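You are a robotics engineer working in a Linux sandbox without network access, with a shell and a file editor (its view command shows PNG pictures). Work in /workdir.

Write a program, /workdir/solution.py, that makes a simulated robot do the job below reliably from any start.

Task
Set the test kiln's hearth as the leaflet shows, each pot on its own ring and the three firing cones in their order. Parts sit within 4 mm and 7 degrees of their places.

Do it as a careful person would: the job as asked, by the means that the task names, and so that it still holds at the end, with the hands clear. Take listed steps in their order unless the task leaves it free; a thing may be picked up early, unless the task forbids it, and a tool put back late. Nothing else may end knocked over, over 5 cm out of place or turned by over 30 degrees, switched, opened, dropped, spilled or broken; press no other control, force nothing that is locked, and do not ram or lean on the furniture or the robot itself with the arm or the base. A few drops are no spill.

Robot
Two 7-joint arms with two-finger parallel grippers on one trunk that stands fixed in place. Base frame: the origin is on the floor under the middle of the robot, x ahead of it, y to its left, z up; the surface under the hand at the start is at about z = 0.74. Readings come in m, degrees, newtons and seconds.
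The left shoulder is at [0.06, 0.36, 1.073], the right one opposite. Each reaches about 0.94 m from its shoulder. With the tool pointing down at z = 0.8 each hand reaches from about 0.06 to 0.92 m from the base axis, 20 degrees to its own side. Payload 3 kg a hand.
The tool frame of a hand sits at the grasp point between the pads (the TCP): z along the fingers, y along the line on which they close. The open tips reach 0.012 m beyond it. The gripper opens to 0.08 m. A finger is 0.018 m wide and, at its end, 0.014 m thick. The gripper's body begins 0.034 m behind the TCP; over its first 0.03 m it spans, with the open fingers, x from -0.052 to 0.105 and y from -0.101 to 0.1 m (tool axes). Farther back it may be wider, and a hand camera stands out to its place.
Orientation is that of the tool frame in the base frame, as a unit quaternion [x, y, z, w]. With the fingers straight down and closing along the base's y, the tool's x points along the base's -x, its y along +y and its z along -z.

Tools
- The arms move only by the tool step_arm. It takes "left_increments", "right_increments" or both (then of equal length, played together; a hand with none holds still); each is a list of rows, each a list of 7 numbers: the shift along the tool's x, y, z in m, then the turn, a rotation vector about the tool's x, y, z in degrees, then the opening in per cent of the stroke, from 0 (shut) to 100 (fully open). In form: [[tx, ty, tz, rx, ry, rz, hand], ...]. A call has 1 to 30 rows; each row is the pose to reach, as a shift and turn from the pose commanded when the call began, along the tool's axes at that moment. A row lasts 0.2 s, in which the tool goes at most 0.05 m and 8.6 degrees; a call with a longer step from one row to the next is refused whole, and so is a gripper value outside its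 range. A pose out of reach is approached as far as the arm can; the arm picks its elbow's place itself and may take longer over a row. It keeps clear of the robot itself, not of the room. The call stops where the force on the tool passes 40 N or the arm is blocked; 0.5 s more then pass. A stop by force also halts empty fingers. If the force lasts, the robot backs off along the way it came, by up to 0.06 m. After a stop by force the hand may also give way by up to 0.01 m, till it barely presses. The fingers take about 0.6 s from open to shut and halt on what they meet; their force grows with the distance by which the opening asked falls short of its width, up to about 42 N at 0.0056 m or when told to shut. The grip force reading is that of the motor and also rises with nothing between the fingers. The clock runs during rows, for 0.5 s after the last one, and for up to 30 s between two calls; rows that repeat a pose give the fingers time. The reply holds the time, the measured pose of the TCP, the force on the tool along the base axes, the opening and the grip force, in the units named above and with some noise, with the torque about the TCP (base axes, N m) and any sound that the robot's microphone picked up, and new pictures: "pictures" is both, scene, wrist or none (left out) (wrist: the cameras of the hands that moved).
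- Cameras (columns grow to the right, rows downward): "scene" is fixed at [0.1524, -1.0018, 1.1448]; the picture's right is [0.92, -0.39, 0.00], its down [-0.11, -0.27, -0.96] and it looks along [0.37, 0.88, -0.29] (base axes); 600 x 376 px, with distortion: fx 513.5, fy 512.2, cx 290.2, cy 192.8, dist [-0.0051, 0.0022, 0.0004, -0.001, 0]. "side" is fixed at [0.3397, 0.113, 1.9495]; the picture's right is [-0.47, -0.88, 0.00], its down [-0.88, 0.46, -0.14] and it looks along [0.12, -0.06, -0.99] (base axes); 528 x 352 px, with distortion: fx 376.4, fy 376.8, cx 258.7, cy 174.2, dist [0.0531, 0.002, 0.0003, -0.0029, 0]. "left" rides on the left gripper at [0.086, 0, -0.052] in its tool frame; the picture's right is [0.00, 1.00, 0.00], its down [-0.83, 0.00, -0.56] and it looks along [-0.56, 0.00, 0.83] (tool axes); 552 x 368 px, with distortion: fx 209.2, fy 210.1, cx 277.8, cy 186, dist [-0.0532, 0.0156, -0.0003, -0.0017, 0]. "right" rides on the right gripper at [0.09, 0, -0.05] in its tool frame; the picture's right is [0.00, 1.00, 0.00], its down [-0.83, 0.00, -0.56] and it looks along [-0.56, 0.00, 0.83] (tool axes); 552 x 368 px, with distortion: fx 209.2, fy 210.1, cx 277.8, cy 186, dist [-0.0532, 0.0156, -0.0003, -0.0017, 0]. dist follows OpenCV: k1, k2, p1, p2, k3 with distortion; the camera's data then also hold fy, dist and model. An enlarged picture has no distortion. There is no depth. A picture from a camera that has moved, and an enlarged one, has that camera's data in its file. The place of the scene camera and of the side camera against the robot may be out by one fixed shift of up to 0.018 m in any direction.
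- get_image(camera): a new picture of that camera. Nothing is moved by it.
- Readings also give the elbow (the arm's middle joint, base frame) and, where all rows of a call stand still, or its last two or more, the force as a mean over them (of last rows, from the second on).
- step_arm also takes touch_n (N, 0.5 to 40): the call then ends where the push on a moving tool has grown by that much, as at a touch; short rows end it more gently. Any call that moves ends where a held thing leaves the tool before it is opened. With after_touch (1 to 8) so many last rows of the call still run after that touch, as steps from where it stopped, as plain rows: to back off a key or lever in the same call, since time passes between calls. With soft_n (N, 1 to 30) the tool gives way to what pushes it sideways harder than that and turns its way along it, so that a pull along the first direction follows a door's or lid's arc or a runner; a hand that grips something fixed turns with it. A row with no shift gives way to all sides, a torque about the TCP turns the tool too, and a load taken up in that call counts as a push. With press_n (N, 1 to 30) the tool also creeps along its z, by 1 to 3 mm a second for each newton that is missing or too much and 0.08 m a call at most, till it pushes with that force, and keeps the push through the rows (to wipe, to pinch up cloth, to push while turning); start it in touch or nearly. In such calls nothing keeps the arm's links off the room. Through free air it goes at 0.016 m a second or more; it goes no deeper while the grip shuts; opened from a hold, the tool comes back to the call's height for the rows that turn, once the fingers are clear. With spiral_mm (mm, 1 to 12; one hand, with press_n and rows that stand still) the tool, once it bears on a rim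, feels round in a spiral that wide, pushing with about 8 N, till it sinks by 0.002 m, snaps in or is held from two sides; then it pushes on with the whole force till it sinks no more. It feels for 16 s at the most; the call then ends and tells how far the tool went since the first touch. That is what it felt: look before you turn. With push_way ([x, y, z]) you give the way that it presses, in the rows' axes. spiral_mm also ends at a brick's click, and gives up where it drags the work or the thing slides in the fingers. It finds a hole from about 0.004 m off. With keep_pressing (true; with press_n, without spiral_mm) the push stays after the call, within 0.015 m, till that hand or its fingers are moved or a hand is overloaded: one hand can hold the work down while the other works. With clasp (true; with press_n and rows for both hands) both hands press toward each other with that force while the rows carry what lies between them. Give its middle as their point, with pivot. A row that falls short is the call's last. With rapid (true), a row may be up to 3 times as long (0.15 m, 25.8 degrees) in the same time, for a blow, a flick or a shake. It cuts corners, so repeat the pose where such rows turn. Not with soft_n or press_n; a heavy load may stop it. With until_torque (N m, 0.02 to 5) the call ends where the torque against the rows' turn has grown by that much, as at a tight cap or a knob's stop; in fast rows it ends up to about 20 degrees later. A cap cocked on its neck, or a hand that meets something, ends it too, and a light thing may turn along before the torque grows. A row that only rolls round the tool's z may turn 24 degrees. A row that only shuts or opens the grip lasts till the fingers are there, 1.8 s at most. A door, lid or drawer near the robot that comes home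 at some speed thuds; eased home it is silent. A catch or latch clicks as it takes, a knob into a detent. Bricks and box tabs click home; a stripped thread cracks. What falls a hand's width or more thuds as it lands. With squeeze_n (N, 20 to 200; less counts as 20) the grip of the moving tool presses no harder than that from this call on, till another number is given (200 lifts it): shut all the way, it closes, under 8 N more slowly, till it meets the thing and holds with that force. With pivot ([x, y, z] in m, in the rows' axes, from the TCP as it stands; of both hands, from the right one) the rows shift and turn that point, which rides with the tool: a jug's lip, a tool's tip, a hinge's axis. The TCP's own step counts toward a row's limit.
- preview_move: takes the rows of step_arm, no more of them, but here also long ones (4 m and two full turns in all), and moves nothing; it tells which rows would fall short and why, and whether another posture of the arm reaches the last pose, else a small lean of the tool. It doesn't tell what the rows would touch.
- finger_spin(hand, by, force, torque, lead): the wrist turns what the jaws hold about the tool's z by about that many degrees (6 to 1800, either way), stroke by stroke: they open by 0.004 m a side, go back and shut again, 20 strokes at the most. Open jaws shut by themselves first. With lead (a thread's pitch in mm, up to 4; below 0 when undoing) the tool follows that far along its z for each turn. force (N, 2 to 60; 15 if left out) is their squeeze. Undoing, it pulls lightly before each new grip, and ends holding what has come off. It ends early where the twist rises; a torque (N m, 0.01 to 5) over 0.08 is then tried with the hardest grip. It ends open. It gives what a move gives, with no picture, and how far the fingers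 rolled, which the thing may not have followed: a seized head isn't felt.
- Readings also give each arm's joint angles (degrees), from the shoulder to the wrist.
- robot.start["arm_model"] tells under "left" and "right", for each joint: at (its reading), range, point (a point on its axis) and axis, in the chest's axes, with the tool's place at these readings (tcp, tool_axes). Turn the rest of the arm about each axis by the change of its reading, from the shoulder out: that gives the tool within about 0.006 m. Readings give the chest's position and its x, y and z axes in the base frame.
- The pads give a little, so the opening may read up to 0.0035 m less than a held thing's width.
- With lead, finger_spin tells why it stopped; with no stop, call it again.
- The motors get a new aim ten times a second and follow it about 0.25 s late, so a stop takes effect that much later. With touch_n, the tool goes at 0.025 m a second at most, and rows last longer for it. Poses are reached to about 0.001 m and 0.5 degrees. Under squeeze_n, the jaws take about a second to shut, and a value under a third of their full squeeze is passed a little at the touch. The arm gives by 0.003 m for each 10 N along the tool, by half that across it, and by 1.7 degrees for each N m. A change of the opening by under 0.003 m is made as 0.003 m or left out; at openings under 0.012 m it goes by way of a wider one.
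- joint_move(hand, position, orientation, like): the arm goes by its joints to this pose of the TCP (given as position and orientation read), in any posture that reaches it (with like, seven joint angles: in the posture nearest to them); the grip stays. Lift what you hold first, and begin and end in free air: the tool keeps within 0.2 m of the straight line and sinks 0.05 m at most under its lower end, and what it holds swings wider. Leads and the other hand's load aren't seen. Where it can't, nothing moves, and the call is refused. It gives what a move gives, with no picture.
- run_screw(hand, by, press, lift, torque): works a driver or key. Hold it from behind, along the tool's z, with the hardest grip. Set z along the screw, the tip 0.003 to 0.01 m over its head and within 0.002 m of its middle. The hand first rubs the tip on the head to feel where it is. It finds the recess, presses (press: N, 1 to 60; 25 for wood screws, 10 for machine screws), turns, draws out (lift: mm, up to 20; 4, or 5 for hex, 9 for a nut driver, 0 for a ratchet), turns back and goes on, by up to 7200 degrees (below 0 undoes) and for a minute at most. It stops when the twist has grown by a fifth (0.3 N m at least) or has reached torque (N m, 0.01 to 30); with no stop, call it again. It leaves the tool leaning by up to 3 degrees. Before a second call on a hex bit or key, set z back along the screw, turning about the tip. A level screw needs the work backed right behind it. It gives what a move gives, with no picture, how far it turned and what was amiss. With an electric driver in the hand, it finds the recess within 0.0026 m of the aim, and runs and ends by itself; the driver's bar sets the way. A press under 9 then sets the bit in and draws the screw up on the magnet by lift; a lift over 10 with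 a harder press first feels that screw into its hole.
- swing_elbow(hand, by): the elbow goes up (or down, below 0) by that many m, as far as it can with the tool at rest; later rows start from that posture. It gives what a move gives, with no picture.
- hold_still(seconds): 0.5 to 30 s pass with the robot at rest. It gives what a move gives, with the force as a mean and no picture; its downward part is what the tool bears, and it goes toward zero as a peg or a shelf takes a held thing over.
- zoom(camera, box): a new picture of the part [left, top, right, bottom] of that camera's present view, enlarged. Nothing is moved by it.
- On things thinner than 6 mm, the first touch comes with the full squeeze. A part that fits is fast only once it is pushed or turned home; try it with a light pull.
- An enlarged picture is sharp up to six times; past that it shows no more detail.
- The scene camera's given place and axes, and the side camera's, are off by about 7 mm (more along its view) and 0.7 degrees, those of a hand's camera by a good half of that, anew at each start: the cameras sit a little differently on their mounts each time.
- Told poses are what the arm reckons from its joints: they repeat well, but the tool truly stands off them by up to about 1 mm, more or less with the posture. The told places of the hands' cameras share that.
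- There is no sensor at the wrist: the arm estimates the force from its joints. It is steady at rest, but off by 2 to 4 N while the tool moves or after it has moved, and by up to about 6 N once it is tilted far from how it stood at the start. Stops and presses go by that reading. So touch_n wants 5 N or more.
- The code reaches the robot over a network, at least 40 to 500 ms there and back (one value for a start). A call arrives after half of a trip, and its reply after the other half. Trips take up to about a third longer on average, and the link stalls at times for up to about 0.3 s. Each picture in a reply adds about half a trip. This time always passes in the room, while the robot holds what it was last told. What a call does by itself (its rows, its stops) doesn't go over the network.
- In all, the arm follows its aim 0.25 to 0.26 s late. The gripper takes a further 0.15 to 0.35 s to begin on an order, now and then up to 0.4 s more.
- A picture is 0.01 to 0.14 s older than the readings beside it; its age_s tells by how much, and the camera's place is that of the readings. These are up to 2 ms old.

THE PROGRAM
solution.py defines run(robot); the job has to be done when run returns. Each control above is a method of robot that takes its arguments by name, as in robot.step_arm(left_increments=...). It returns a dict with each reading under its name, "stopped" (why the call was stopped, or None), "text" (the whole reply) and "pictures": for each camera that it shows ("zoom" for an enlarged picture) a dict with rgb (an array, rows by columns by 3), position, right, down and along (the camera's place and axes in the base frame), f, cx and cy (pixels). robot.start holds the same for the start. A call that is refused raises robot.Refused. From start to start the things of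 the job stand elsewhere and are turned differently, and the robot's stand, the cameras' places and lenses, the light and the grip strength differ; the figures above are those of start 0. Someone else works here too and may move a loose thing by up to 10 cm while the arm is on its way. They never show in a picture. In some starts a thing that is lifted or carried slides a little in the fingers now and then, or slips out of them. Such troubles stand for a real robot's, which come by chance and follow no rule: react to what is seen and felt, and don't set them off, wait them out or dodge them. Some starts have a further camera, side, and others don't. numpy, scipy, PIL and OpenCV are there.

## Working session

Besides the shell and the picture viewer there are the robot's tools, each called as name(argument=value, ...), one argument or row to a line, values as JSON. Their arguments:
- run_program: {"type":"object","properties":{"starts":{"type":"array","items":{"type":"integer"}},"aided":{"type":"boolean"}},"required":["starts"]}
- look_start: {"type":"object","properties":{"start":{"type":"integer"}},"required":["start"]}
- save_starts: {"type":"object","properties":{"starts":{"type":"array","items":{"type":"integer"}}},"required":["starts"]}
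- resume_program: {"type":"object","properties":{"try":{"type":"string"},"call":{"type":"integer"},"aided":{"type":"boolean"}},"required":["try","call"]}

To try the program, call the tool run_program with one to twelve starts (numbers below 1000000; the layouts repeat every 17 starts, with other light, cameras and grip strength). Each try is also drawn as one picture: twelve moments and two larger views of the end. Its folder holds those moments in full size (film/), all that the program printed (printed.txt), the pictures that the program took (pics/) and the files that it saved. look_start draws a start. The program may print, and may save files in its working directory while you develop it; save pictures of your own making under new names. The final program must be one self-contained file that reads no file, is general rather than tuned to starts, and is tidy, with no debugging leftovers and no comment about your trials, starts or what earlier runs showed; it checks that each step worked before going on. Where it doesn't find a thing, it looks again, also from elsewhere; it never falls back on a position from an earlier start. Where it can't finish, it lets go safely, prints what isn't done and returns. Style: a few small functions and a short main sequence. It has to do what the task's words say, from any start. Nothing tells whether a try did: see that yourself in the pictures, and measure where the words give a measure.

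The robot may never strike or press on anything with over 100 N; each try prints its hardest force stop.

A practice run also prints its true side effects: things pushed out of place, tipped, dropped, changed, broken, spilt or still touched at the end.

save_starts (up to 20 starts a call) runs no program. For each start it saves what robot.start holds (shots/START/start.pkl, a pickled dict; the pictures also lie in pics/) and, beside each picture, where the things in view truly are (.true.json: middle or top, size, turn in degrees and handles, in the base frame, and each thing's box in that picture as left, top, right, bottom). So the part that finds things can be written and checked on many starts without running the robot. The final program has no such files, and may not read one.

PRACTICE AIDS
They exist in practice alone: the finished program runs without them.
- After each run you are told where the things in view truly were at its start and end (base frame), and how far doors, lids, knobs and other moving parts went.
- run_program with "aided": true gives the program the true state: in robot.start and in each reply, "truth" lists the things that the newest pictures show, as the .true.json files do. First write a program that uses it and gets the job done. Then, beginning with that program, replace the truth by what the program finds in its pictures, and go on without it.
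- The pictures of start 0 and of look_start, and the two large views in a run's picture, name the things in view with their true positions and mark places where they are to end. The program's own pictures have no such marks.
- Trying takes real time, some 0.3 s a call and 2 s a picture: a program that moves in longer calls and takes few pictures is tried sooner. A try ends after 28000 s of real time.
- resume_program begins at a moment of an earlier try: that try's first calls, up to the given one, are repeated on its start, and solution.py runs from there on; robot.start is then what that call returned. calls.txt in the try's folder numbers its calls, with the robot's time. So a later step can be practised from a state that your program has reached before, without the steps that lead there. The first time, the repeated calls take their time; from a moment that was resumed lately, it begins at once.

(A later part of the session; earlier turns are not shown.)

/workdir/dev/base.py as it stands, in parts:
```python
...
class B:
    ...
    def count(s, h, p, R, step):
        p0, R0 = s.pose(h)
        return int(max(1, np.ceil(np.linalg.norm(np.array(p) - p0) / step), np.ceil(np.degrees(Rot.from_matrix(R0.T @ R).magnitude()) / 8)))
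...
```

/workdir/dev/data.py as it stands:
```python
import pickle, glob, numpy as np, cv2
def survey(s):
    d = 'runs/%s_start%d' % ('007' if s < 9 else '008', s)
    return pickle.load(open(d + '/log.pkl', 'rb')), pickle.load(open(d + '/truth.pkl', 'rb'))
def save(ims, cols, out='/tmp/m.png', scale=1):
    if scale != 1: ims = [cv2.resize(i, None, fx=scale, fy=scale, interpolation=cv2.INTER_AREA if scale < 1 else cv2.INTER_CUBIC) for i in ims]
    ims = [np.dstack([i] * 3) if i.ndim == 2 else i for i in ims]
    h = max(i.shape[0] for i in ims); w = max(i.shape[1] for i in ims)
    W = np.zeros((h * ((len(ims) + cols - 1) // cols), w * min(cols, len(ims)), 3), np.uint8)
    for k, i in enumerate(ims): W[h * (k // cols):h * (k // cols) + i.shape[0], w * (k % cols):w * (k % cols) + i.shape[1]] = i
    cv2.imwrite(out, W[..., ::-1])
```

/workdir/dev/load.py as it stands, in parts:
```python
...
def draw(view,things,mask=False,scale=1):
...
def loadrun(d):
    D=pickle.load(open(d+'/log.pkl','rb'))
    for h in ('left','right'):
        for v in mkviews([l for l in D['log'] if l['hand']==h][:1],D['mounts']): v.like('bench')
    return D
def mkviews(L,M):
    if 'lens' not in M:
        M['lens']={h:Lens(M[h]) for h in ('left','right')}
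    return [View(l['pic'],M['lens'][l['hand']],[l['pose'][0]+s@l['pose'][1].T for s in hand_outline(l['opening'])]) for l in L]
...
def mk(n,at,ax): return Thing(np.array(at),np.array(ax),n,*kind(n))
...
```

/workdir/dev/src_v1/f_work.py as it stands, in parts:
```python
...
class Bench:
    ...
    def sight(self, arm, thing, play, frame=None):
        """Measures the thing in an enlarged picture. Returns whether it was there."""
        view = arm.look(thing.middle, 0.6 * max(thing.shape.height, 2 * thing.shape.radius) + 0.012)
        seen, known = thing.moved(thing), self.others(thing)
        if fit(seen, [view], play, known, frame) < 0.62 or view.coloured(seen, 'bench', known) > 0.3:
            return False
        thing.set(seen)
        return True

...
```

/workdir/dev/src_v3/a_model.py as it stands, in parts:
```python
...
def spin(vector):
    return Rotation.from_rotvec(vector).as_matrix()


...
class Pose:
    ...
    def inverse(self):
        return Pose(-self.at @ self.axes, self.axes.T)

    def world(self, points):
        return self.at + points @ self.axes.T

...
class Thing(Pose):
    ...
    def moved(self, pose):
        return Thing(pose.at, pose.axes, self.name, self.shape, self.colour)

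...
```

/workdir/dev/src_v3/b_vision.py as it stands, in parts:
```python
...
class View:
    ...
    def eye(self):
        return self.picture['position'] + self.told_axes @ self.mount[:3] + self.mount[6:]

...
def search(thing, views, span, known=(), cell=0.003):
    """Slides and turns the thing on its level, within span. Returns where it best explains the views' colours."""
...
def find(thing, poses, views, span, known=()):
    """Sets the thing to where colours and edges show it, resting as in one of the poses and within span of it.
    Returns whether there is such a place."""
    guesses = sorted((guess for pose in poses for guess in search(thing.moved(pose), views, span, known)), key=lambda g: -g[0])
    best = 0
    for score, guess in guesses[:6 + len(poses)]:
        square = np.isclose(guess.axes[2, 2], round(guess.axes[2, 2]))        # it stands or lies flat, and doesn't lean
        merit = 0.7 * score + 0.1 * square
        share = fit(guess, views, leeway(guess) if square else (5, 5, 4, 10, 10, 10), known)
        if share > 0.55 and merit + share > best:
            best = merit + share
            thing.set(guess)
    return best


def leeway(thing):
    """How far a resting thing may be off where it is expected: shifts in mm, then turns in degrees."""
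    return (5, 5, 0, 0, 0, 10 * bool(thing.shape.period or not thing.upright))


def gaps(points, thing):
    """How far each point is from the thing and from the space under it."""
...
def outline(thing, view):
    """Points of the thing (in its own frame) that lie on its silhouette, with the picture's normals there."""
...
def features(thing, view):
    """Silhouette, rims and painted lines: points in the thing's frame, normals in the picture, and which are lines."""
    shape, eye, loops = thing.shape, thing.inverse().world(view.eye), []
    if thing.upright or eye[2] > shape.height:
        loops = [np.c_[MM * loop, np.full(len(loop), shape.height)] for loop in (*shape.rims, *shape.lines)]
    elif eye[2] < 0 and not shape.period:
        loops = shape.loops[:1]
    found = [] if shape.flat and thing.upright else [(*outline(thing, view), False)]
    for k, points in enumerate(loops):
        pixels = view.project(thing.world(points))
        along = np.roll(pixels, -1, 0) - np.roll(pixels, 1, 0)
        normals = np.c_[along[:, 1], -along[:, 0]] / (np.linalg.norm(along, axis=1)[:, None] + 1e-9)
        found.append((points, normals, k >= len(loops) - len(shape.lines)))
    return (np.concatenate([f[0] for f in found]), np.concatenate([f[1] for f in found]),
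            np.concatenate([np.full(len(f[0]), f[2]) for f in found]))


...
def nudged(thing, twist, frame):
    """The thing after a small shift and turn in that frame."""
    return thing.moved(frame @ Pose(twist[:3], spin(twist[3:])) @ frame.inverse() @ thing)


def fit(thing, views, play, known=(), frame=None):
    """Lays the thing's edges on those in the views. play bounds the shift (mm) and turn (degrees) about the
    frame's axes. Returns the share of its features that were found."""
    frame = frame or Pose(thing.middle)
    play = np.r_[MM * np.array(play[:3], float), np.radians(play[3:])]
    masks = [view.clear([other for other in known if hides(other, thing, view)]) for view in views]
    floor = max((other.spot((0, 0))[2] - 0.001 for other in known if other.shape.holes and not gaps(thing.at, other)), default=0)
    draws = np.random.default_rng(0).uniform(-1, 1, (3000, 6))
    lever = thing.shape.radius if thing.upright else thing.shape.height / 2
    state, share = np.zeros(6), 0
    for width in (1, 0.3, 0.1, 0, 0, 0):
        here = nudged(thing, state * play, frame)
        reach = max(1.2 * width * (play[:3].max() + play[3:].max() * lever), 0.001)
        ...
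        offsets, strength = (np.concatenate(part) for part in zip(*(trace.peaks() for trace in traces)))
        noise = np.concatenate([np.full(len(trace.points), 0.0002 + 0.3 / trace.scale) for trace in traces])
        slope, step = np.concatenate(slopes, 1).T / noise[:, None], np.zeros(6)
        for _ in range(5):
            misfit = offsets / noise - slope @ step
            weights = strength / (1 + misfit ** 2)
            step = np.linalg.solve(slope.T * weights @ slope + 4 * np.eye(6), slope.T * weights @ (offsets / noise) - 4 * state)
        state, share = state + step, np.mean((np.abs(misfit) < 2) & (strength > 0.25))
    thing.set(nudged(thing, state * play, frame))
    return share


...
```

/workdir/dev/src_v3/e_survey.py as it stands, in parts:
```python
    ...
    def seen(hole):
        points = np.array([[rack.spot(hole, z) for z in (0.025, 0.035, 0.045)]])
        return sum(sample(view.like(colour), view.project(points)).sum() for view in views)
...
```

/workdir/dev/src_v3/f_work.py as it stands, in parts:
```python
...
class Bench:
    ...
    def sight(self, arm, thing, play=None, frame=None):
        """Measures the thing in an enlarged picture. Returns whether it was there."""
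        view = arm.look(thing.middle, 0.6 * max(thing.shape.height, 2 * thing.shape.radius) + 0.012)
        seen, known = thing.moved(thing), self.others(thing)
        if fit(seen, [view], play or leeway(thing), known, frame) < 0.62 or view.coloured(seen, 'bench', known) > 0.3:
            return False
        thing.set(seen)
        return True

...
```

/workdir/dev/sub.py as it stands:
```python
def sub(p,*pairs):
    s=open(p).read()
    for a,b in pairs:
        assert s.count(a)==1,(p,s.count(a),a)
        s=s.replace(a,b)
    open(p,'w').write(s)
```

```bash
cd /workdir/dev && cat > t15.py <<'E'
# cache: calibration views and close-range sightings (with truth) of every run
from load import *
KEY={'tall prop':'tall','short prop':'short','jar':'brown'}
for d in sorted(glob.glob('/workdir/runs/02[124]_start*')):
    D=loadrun(d); L=D['log']; out=[]
    for l in L:
        for f in l.get('fits',[]):
            if f['play'][2]==0 and f['name'].split()[-1] in('cup','jar','prop','bottle') and f['share']>0.5 and l['truth']:
                t=mk(f['name'],*f['after'])
                if not t.upright or np.linalg.norm(t.middle-l['pic']['position'])>0.2: continue
                c=min(l['truth'],key=lambda o:np.linalg.norm(o['centre']-t.middle))
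                if np.linalg.norm(c['centre']-t.middle)>0.008 or c['tilt']>1: continue
                v=mkviews([l],D['mounts'])[0]; known=[mk(*k) for k in f['known']]
                s=fit(t,[v],(5,5,6,0,0,5*bool(t.shape.period)),known)
                if s>0.85:
                    rel=(t.middle-v.eye)@(v.told_axes@spin(v.mount[3:6]))        # measured in the true camera frame
                    out.append(dict(hand=l['hand'],call=l['call'],name=f['name'],rel=rel,pos=np.array(l['pic']['position']),axes=v.told_axes,true=np.array(c['centre']),got=t.middle,tool=l['pose']))
    cal=[l for l in L if l['call']<47][:18]
    for l in cal: l['truth']=None
    pickle.dump(dict(cal=cal,sights=out,mounts={h:D['mounts'][h] for h in('left','right')},hearth=D['hearth']),open('/tmp/cal_%s.pkl'%d.split('/')[-1],'wb'))
    s=d.split('/')[-1]
    for h in ('left','right'):
        E=np.array([(o['got']-o['true'])@o['axes'] for o in out if o['hand']==h])*1000
        s+='  %s n%2d cam-frame mean %s sd %s'%(h[0],len(E),np.round(E.mean(0),1),np.round(E.std(0),1))
    print(s,flush=True)
E
OMP_NUM_THREADS=1 python3 t15.py
```

```text
021_start12  l n 8 cam-frame mean [ 0.  -0.4  0. ] sd [0.4 0.1 0.2]  r n21 cam-frame mean [ 0.7 -0.2  0.2] sd [0.6 0.5 0.4]
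021_start15  l n13 cam-frame mean [ 0.4 -0.1  0.3] sd [0.2 0.4 0.6]  r n15 cam-frame mean [0.5 0.2 0.5] sd [0.5 0.4 0.6]
021_start4  l n12 cam-frame mean [-0.4 -0.1 -1.8] sd [0.3 0.4 0.6]  r n15 cam-frame mean [ 0.5 -0.5  0. ] sd [0.5 0.3 0.7]
021_start9  l n10 cam-frame mean [-0.5 -0.6 -0.5] sd [0.4 0.4 0.4]  r n17 cam-frame mean [ 0.7  0.  -0.2] sd [0.5 0.5 0.7]
022_start102  l n13 cam-frame mean [0.5 0.8 0.8] sd [0.6 0.4 0.4]  r n15 cam-frame mean [-0.6 -0.8 -0.7] sd [0.4 0.4 0.4]
022_start103  l n14 cam-frame mean [0.2 0.4 0. ] sd [0.3 0.3 0.6]  r n17 cam-frame mean [ 0.2 -0.3 -0.3] sd [0.3 0.4 0.3]
022_start104  l n10 cam-frame mean [-0.5  0.2  0.5] sd [0.2 0.3 0.6]  r n19 cam-frame mean [ 0.5 -0.5 -0.5] sd [0.4 0.5 0.5]
022_start105  l n20 cam-frame mean [-0.7  0.6  0.4] sd [0.5 0.4 0.5]  r n 7 cam-frame mean [ 0.1 -0.7 -0.2] sd [0.7 0.5 0.5]
022_start106  l n12 cam-frame mean [0.5 0.6 0.2] sd [0.3 0.4 0.5]  r n 6 cam-frame mean [-0.8  0.5  0.1] sd [0.6 0.6 0.6]
022_start107  l n10 cam-frame mean [1.2 0.1 0.1] sd [0.3 0.4 0.3]  r n19 cam-frame mean [-0.3  0.5  0.1] sd [0.6 0.5 0.5]
022_start108  l n 8 cam-frame mean [ 0.2 -0.1 -0.2] sd [0.4 0.4 0.5]  r n16 cam-frame mean [0.2 0.1 0.6] sd [0.8 0.6 0.7]
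022_start109  l n20 cam-frame mean [0.5 0.5 0.3] sd [0.4 0.5 0.5]  r n13 cam-frame mean [-0.8 -0.6 -0.9] sd [0.7 0.5 0.4]
022_start110  l n11 cam-frame mean [ 0.7 -0.1 -0.1] sd [0.4 0.6 0.5]  r n17 cam-frame mean [-0.1  0.1  0.1] sd [0.6 0.3 0.5]
022_start111  l n12 cam-frame mean [0.3 0.5 0.1] sd [0.4 0.3 0.7]  r n15 cam-frame mean [-0.6 -0.1  0.3] sd [0.4 0.4 0.5]
022_start112  l n14 cam-frame mean [ 1.  -0.2 -0.3] sd [0.5 0.7 0.6]  r n14 cam-frame mean [-0.4  0.6 -0. ] sd [0.4 0.4 0.4]
022_start113  l n 8 cam-frame mean [-0.2  0.5  0.1] sd [0.6 0.2 0.5]  r n13 cam-frame mean [-0.1 -0.5 -0.1] sd [0.5 0.5 0.7]
024_start106  l n12 cam-frame mean [0.7 0.7 0.7] sd [0.3 0.3 0.6]  r n15 cam-frame mean [-0.5  0.  -0.4] sd [0.6 0.5 0.5]
024_start108  l n10 cam-frame mean [ 0.1  0.  -0.5] sd [0.4 0.3 0.5]  r n14 cam-frame mean [ 0.2 -0.   0.7] sd [0.7 0.5 0.6]
024_start113  l n 6 cam-frame mean [-0.7  0.4  0.3] sd [0.2 0.4 0.3]  r n22 cam-frame mean [-0.1 -0.6 -0.3] sd [0.4 0.5 0.7]
024_start200  l n 4 cam-frame mean [ 0.4 -0.3 -0.4] sd [0.5 0.1 0.2]  r n 7 cam-frame mean [ 0.2  0.1 -0.2] sd [0.3 0.4 0.3]
024_start201  l n 8 cam-frame mean [ 0.5 -0.5  0.4] sd [0.5 0.4 0.3]  r n19 cam-frame mean [ 0.3 -0.1  0. ] sd [0.4 0.3 0.6]
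024_start202  l n12 cam-frame mean [-0.4 -0.1  0.4] sd [0.2 0.2 0.5]  r n15 cam-frame mean [ 0.4 -0.3 -0.4] sd [0.4 0.3 0.5]
024_start203  l n 8 cam-frame mean [-0.4 -0.   0.5] sd [0.3 0.3 0.4]  r n20 cam-frame mean [ 0.4 -0.2 -0.1] sd [0.5 0.5 0.4]
024_start204  l n12 cam-frame mean [-0.  -0.3  0.5] sd [0.5 0.4 0.5]  r n19 cam-frame mean [ 1.2  1.4 -1.4] sd [1.1 0.3 0.5]
024_start205  l n16 cam-frame mean [0.3 0.4 0.6] sd [0.5 0.6 0.5]  r n11 cam-frame mean [-0.9 -0.8 -0.3] sd [0.4 0.5 0.4]
024_start206  l n10 cam-frame mean [-0.4  0.6  0.5] sd [0.3 0.4 0.2]  r n21 cam-frame mean [-0.6 -1.6 -0.6] sd [0.6 0.4 0.6]
024_start207  l n21 cam-frame mean [-0.9 -0.3 -0.1] sd [0.5 0.4 0.7]  r n 7 cam-frame mean [ 0.6 -0.7  0.2] sd [0.5 0.7 0.5]
024_start208  l n12 cam-frame mean [-0.8  0.   0.6] sd [0.3 0.3 0.6]  r n15 cam-frame mean [ 0.6 -0.4 -0.6] sd [0.4 0.4 0.4]
```

```bash
cd /workdir/dev && cat > t16.py <<'E'
from load import *
R={}
for d in sorted(glob.glob('/workdir/runs/02[24]_start*')):
    D=loadrun(d); L=D['log']; E={0:[],1.5:[],4:[]}
    for l in L:
        for f in l.get('fits',[]):
            if f['play'][2]==0 and f['name'].split()[-1] in('cup','jar','prop','bottle','lid') and f['share']>0.5 and l['truth']:
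                t0=mk(f['name'],*f['before'])
                if not t0.upright: continue
                c=min(l['truth'],key=lambda o:np.linalg.norm(o['centre']-t0.middle))
                if np.linalg.norm(c['centre']-t0.middle)>0.008 or c['tilt']>1: continue
                v=mkviews([l],D['mounts'])[0]; known=[mk(*k) for k in f['known']]
                for z in E:
                    t=t0.moved(t0); s=fit(t,[v],(5,5,z,0,0,10*bool(t.shape.period)),known)
                    E[z].append((1000*np.linalg.norm((t.middle-c['centre'])[:2]),s,np.linalg.norm(t.middle-v.eye)))
    print(d.split('/')[-1],' | '.join('z%.1f rms %.2f max %.1f minshare %.2f'%(z,np.sqrt((np.array(e)[:,0]**2).mean()),np.array(e)[:,0].max(),np.array(e)[:,1].min()) for z,e in E.items()),flush=True)
    for z,e in E.items(): R.setdefault(z,[]).extend(e)
for z,e in R.items():
    e=np.array(e)
    for m in (e[:,2]<0.18,e[:,2]>=0.18): print(z,m.sum(),np.sqrt((e[m,0]**2).mean()),np.percentile(e[m,0],[95,99,100]),np.percentile(e[m,1],[0,1,5]))
E
OMP_NUM_THREADS=1 timeout 560 python3 t16.py
```

```text
022_start102 z0.0 rms 1.09 max 1.9 minshare 0.71 | z1.5 rms 1.26 max 2.1 minshare 0.71 | z4.0 rms 1.28 max 2.2 minshare 0.71
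022_start103 z0.0 rms 0.62 max 1.2 minshare 0.74 | z1.5 rms 0.72 max 1.3 minshare 0.81 | z4.0 rms 0.74 max 1.3 minshare 0.82
022_start104 z0.0 rms 0.90 max 1.7 minshare 0.85 | z1.5 rms 0.99 max 1.9 minshare 0.85 | z4.0 rms 1.00 max 1.9 minshare 0.85
022_start105 z0.0 rms 1.20 max 1.7 minshare 0.89 | z1.5 rms 1.29 max 2.1 minshare 0.89 | z4.0 rms 1.32 max 2.2 minshare 0.89
022_start106 z0.0 rms 1.06 max 1.8 minshare 0.92 | z1.5 rms 1.07 max 1.9 minshare 0.92 | z4.0 rms 1.08 max 1.9 minshare 0.92
022_start107 z0.0 rms 1.23 max 2.2 minshare 0.88 | z1.5 rms 1.28 max 2.9 minshare 0.86 | z4.0 rms 1.30 max 3.1 minshare 0.87
022_start108 z0.0 rms 1.28 max 2.4 minshare 0.81 | z1.5 rms 1.37 max 2.7 minshare 0.93 | z4.0 rms 1.39 max 2.8 minshare 0.93
022_start109 z0.0 rms 1.32 max 2.4 minshare 0.88 | z1.5 rms 1.41 max 2.5 minshare 0.88 | z4.0 rms 1.43 max 2.5 minshare 0.88
022_start110 z0.0 rms 0.86 max 1.7 minshare 0.80 | z1.5 rms 0.88 max 2.0 minshare 0.79 | z4.0 rms 0.89 max 2.1 minshare 0.77
022_start111 z0.0 rms 0.80 max 1.4 minshare 0.76 | z1.5 rms 0.90 max 1.9 minshare 0.76 | z4.0 rms 0.93 max 2.2 minshare 0.75
022_start112 z0.0 rms 1.24 max 2.2 minshare 0.71 | z1.5 rms 1.25 max 2.4 minshare 0.80 | z4.0 rms 1.26 max 2.6 minshare 0.80
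022_start113 z0.0 rms 0.89 max 1.8 minshare 0.81 | z1.5 rms 0.85 max 1.8 minshare 0.93 | z4.0 rms 0.85 max 1.8 minshare 0.93
024_start106 z0.0 rms 1.00 max 1.9 minshare 0.83 | z1.5 rms 1.13 max 2.0 minshare 0.86 | z4.0 rms 1.13 max 2.0 minshare 0.83
024_start108 z0.0 rms 1.13 max 2.2 minshare 0.76 | z1.5 rms 1.31 max 2.7 minshare 0.93 | z4.0 rms 1.35 max 2.8 minshare 0.93
024_start113 z0.0 rms 0.92 max 1.7 minshare 0.83 | z1.5 rms 1.01 max 2.0 minshare 0.81 | z4.0 rms 1.04 max 2.2 minshare 0.81
024_start200 z0.0 rms 0.74 max 1.3 minshare 0.94 | z1.5 rms 0.71 max 1.3 minshare 0.93 | z4.0 rms 0.71 max 1.3 minshare 0.93
024_start201 z0.0 rms 0.81 max 1.8 minshare 0.71 | z1.5 rms 0.78 max 1.6 minshare 0.80 | z4.0 rms 0.79 max 1.8 minshare 0.91
024_start202 z0.0 rms 0.74 max 1.4 minshare 0.78 | z1.5 rms 0.78 max 1.4 minshare 0.80 | z4.0 rms 0.80 max 1.5 minshare 0.77
024_start203 z0.0 rms 0.87 max 1.6 minshare 0.82 | z1.5 rms 0.87 max 1.7 minshare 0.84 | z4.0 rms 0.88 max 1.7 minshare 0.82
024_start204 z0.0 rms 2.04 max 4.2 minshare 0.56 | z1.5 rms 1.40 max 3.6 minshare 0.86 | z4.0 rms 1.39 max 3.6 minshare 0.86
024_start205 z0.0 rms 1.07 max 2.1 minshare 0.95 | z1.5 rms 1.13 max 2.0 minshare 0.94 | z4.0 rms 1.14 max 2.0 minshare 0.94
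024_start206 z0.0 rms 1.84 max 3.3 minshare 0.75 | z1.5 rms 1.62 max 2.8 minshare 0.78 | z4.0 rms 1.61 max 2.8 minshare 0.89
024_start207 z0.0 rms 1.38 max 2.9 minshare 0.88 | z1.5 rms 1.30 max 2.2 minshare 0.89 | z4.0 rms 1.33 max 2.5 minshare 0.90
024_start208 z0.0 rms 0.97 max 1.6 minshare 0.80 | z1.5 rms 1.05 max 1.8 minshare 0.81 | z4.0 rms 1.05 max 1.8 minshare 0.79
0 693 1.1888567137600194 [2.185  3.0681 4.1789] [0.5603 0.6771 0.8796]
0 304 1.063500189920745 [1.7696 2.0594 2.4305] [0.7059 0.7503 0.8808]
1.5 693 1.13095765449582 [1.8828 2.4764 3.5629] [0.7128 0.8833 0.9331]
1.5 304 1.167062033303345 [2.028  2.5076 2.945 ] [0.76   0.8    0.8615]
4 693 1.1318764971442346 [1.8907 2.464  3.6413] [0.7128 0.8814 0.9331]
4 304 1.2049069959445722 [2.1626 2.5588 3.131 ] [0.75   0.7901 0.8858]
```

```bash
cd /workdir && python3 - <<'E'
import glob,re,collections
for d in sorted(glob.glob('runs/02[124]_start*')):
    shut=''; first=False; P=open(d+'/printed.txt').read()
    J={int(l.split()[0]):l for l in open(d+'/joints.txt')}
    for l in open(d+'/trace.txt'):
        if ' shut ' in l: shut=l.split(); first=True
        m=re.search(r'fit (.*?) held share ([\d.]+) moved \[(.*?)\] tilt ([\d.]+)',l)
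        if m and first and 'holder' in l:
            first=False; c=int(shut[0]); print(d[5:],shut[2:4],m.group(2),m.group(3).split(',')[2],[J[k].split()[-1] for k in range(c,int(l.split()[0])) if k in J],'slips',P.count('slipped'))
E
```

```text
021_start12 ['0.0316', '25.1'] 0.98  -1.0 ['0.0316', '0.0316', '0.0316'] slips 0
021_start15 ['0.0315', '40.9'] 1.00  -0.8 ['0.0315', '0.0315', '0.0315'] slips 1
021_start4 ['0.0315', '27.7'] 1.00  -0.4 ['0.0315', '0.0315', '0.0317'] slips 0
021_start9 ['0.0316', '37.6'] 0.99  -3.9 ['0.0316', '0.0316', '0.0313'] slips 0
022_start102 ['0.0316', '20.5'] 0.99  -0.7 ['0.0316', '0.0316', '0.0316'] slips 1
022_start103 ['0.0318', '28.4'] 1.00  0.2 ['0.0318', '0.0318', '0.0318'] slips 0
022_start104 ['0.0315', '30.6'] 1.00  0.2 ['0.0315', '0.0315', '0.0315'] slips 0
022_start105 ['0.0317', '34.7'] 1.00  -0.1 ['0.0317', '0.0317', '0.0317'] slips 0
022_start107 ['0.0315', '35.9'] 1.00  -0.3 ['0.0315', '0.0315', '0.0315'] slips 0
022_start109 ['0.0313', '40.2'] 0.99  -2.8 ['0.0313', '0.0313', '0.0313'] slips 0
022_start110 ['0.0313', '37.8'] 0.99  -0.1 ['0.0313', '0.0313', '0.0313'] slips 1
022_start110 ['0.0316', '37.8'] 1.00  -0.2 ['0.0316', '0.0316', '0.0316'] slips 1
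022_start111 ['0.0316', '28.5'] 0.94  -0.4 ['0.0316', '0.0316', '0.0316'] slips 0
022_start112 ['0.0316', '24.2'] 1.00  -1.8 ['0.0316', '0.0316', '0.0316'] slips 1
022_start112 ['0.0315', '23.8'] 1.00  -0.1 ['0.0315', '0.0315', '0.0315'] slips 1
022_start113 ['0.0312', '44.0'] 1.00  -0.4 ['0.0312', '0.0312', '0.0312', '0.0312'] slips 2
024_start106 ['0.0315', '26.6'] 0.98  -0.1 ['0.0315', '0.0315', '0.0315'] slips 0
024_start113 ['0.0312', '43.9'] 1.00  -0.5 ['0.0312', '0.0312', '0.0312', '0.0312'] slips 1
024_start113 ['0.0312', '44.6'] 1.00  -0.4 ['0.0312', '0.0312', '0.0312'] slips 1
024_start201 ['0.0317', '32.0'] 0.96  -0.1 ['0.0317', '0.0317', '0.0317'] slips 0
024_start202 ['0.0316', '22.0'] 1.00  -0.8 ['0.0316', '0.0316', '0.0316'] slips 0
024_start203 ['0.0316', '27.5'] 0.98  -0.3 ['0.0316', '0.0316', '0.0316'] slips 1
024_start204 ['0.0315', '41.0'] 1.00  -9.1 ['0.0315', '0.0312', '0.0309'] slips 0
024_start205 ['0.0315', '31.0'] 0.68  8.3 ['0.0315', '0.0315', '0.0315'] slips 0
024_start205 ['0.0315', '31.5'] 1.00  -0.3 ['0.0315', '0.0315', '0.0315'] slips 0
024_start206 ['0.0316', '30.9'] 0.98  -0.5 ['0.0316', '0.0316', '0.0316'] slips 0
024_start207 ['0.0316', '31.1'] 0.61  6.3 ['0.0316', '0.0316', '0.0316', '0.0316'] slips 1
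024_start208 ['0.0316', '22.7'] 0.99  -3.6 ['0.0316', '0.0316', '0.0316'] slips 0
```

```bash
cd /workdir/dev && python3 - <<'E'
from sub import sub
sub('/workdir/src/b_vision.py',
("""        share = fit(guess, views, leeway(guess) if square else (5, 5, 4, 10, 10, 10), known)
""","""        share = fit(guess, views, None if square else (5, 5, 4, 10, 10, 10), known)
"""),
('''def leeway(thing):
    """How far a resting thing may be off where it is expected: shifts in mm, then turns in degrees."""
    return (5, 5, 0, 0, 0, 10 * bool(thing.shape.period or not thing.upright))


''',''),
("""    found = [] if shape.flat and thing.upright else [(*outline(thing, view), False)]
""","""    from_above = shape.flat and thing.upright and eye[2] > 0.07
    found = [] if from_above else [(*outline(thing, view), False)]
"""),
('''    frame's axes. Returns the share of its features that were found."""
    frame = frame or Pose(thing.middle)
''','''    frame's axes; without it, the thing stays on its level. Returns the share of its features that were found."""
    frame, level = frame or Pose(thing.middle), None if play else thing.at[2]
    play = play or (5, 5, 1, 0, 0, 10 * bool(thing.shape.period or not thing.upright))
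'''),
("""    thing.set(nudged(thing, state * play, frame))
    return share
""","""    seen = nudged(thing, state * play, frame)
    thing.set(seen + (level - seen.at[2]) * UP if level else seen)
    return share
"""))
sub('/workdir/src/f_work.py',
("""fit(seen, [view], play or leeway(thing), known, frame)""","""fit(seen, [view], play, known, frame)"""))
E
cat > t17.py <<'E'
# held fits of the holder, again, with other settings
from load import *
ims=[]
for d in sorted(glob.glob('/workdir/runs/02[124]_start*')):
    D=None
    if 'cone holder held' not in open(d+'/trace.txt').read(): continue
    D=loadrun(d)
    for l in D['log']:
        for f in l.get('fits',[]):
            if f['name']=='cone holder' and f['play'][2]==8 and not ('205' in d and 402<l['call']<425):
                v=mkviews([l],D['mounts'])[0]; known=[mk(*k) for k in f['known']]; t0=mk(f['name'],*f['before']); s=d.split('/')[-1]+' %d eye %.0f old %.2f %s'%(l['call'],1000*t0.inverse().world(v.eye)[2],f['share'],np.round(1000*(f['after'][0]-t0.at),1))
                for down,pz in ((0,8),(0.004,10)):
                    t=t0.moved(t0+-down*UP); sh=fit(t,[v],(6,2,pz,2,8,5),known,Pose(*f['frame'])); s+=' | %.2f %s'%(sh,np.round(1000*(t.at-t0.at),1))
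                print(s,flush=True)
                if abs(t.at[2]-t0.at[2])>0.0025: ims.append(np.ascontiguousarray(draw(v,[t])))
ims=[cv2.resize(i,(552,368)) for i in ims[:6]]; ims+=[ims[0]*0]*(-len(ims)%3)
cv2.imwrite('/tmp/m.png',np.vstack([np.hstack(ims[i:i+3]) for i in range(0,len(ims),3)])[...,::-1])
E
OMP_NUM_THREADS=1 python3 t17.py
```

```text
021_start12 370 eye 42 old 0.98 [-0.3  2.1 -1. ] | 0.98 [-0.3  2.8 -1.2] | 0.98 [-0.3  2.8 -1.2]
021_start15 379 eye 65 old 1.00 [ 1.   1.2 -0.8] | 0.99 [ 1.   1.2 -0.8] | 0.99 [ 1.   1.2 -0.8]
021_start4 355 eye 70 old 1.00 [-0.4  0.6 -0.4] | 1.00 [-0.4  0.6 -0.4] | 1.00 [-0.4  0.6 -0.4]
021_start9 375 eye 75 old 0.99 [-0.6 -0.4 -3.9] | 0.99 [-0.6 -0.4 -3.9] | 0.99 [-0.6 -0.4 -3.9]
022_start102 382 eye 68 old 0.99 [ 0.6 -0.6 -0.7] | 0.99 [ 0.6 -0.8 -0.7] | 0.99 [ 0.6 -0.8 -0.7]
022_start103 409 eye 107 old 1.00 [ 0.  -0.6  0.2] | 1.00 [ 0.  -0.6  0.2] | 1.00 [ 0.  -0.5  0.1]
022_start104 406 eye 66 old 1.00 [-0.5  0.2  0.2] | 1.00 [-0.5  0.6  0. ] | 1.00 [-0.5  0.6  0. ]
022_start105 355 eye 63 old 1.00 [-1.6  0.  -0.1] | 1.00 [-1.5 -0.1 -0.2] | 1.00 [-1.5 -0.1 -0.2]
022_start107 371 eye 61 old 1.00 [ 1.7 -1.  -0.3] | 1.00 [ 1.7 -1.3 -0.5] | 1.00 [ 1.7 -1.3 -0.5]
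022_start109 412 eye 78 old 0.99 [-0.8 -0.6 -2.8] | 0.99 [-0.8 -0.6 -2.8] | 0.99 [-0.8 -0.6 -2.8]
022_start110 58 eye 73 old 0.99 [ 1.6 -0.1 -0.1] | 0.99 [ 1.6 -0.1 -0.1] | 0.99 [ 1.6 -0.1 -0.1]
022_start110 400 eye 46 old 1.00 [ 1.3  0.7 -0.2] | 1.00 [ 1.3  0.5 -0.3] | 1.00 [ 1.3  0.5 -0.3]
022_start111 377 eye 70 old 0.94 [ 0.4  0.4 -0.4] | 0.94 [ 0.4  0.4 -0.4] | 0.94 [ 0.4  0.4 -0.4]
022_start112 58 eye 78 old 1.00 [ 0.8 -1.8 -1.8] | 1.00 [ 0.8 -1.8 -1.8] | 1.00 [ 0.8 -1.8 -1.8]
022_start112 397 eye 75 old 1.00 [ 1.   0.  -0.1] | 1.00 [ 1.   0.  -0.1] | 1.00 [ 1.   0.  -0.1]
022_start113 82 eye 93 old 1.00 [ 0.2 -0.2 -0.4] | 1.00 [ 0.2 -0.2 -0.4] | 1.00 [ 0.2 -0.1 -0.4]
024_start106 353 eye 62 old 0.98 [ 0.5 -0.1 -0.1] | 0.99 [ 0.5  0.2 -0.2] | 0.99 [ 0.5  0.2 -0.2]
024_start113 59 eye 92 old 1.00 [ 0.5 -0.  -0.5] | 1.00 [ 0.5 -0.  -0.5] | 1.00 [ 0.5 -0.  -0.5]
024_start113 444 eye 70 old 1.00 [ 0.1  0.1 -0.4] | 1.00 [ 0.1  0.1 -0.4] | 1.00 [ 0.1  0.2 -0.4]
024_start201 371 eye 73 old 0.96 [-0.3  1.3 -0.1] | 0.96 [-0.3  1.3 -0.1] | 0.96 [-0.3  1.3 -0.2]
024_start202 372 eye 59 old 1.00 [-0.9 -0.7 -0.8] | 1.00 [-0.9 -0.8 -0.8] | 1.00 [-0.9 -0.8 -0.8]
024_start203 377 eye 71 old 0.98 [-0.7  0.7 -0.3] | 0.98 [-0.7  0.7 -0.3] | 0.98 [-0.7  0.7 -0.3]
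024_start204 374 eye 67 old 1.00 [ 0.   1.3 -9.1] | 1.00 [ 0.   1.3 -9.1] | 1.00 [ 0.   1.3 -9.1]
024_start205 402 eye 43 old 0.68 [0.7 4.9 8.3] | 1.00 [ 0.8 -1.  -0.2] | 1.00 [ 0.8 -1.  -0.2]
024_start205 441 eye 67 old 1.00 [ 0.9  0.  -0.3] | 0.99 [ 0.9 -0.3 -0.5] | 0.99 [ 0.9 -0.3 -0.5]
024_start206 405 eye 71 old 0.98 [ 0.3  0.9 -0.5] | 0.98 [ 0.3  0.9 -0.5] | 0.98 [ 0.3  0.9 -0.5]
024_start207 399 eye 46 old 0.61 [ 0.5 -2.3  6.3] | 0.99 [-1.9 -0.8 -4. ] | 0.99 [-1.9 -0.8 -4. ]
024_start208 353 eye 69 old 0.99 [-0.7  0.4 -3.6] | 0.99 [-0.7  0.4 -3.6] | 0.99 [-0.8  0.4 -3.6]
```

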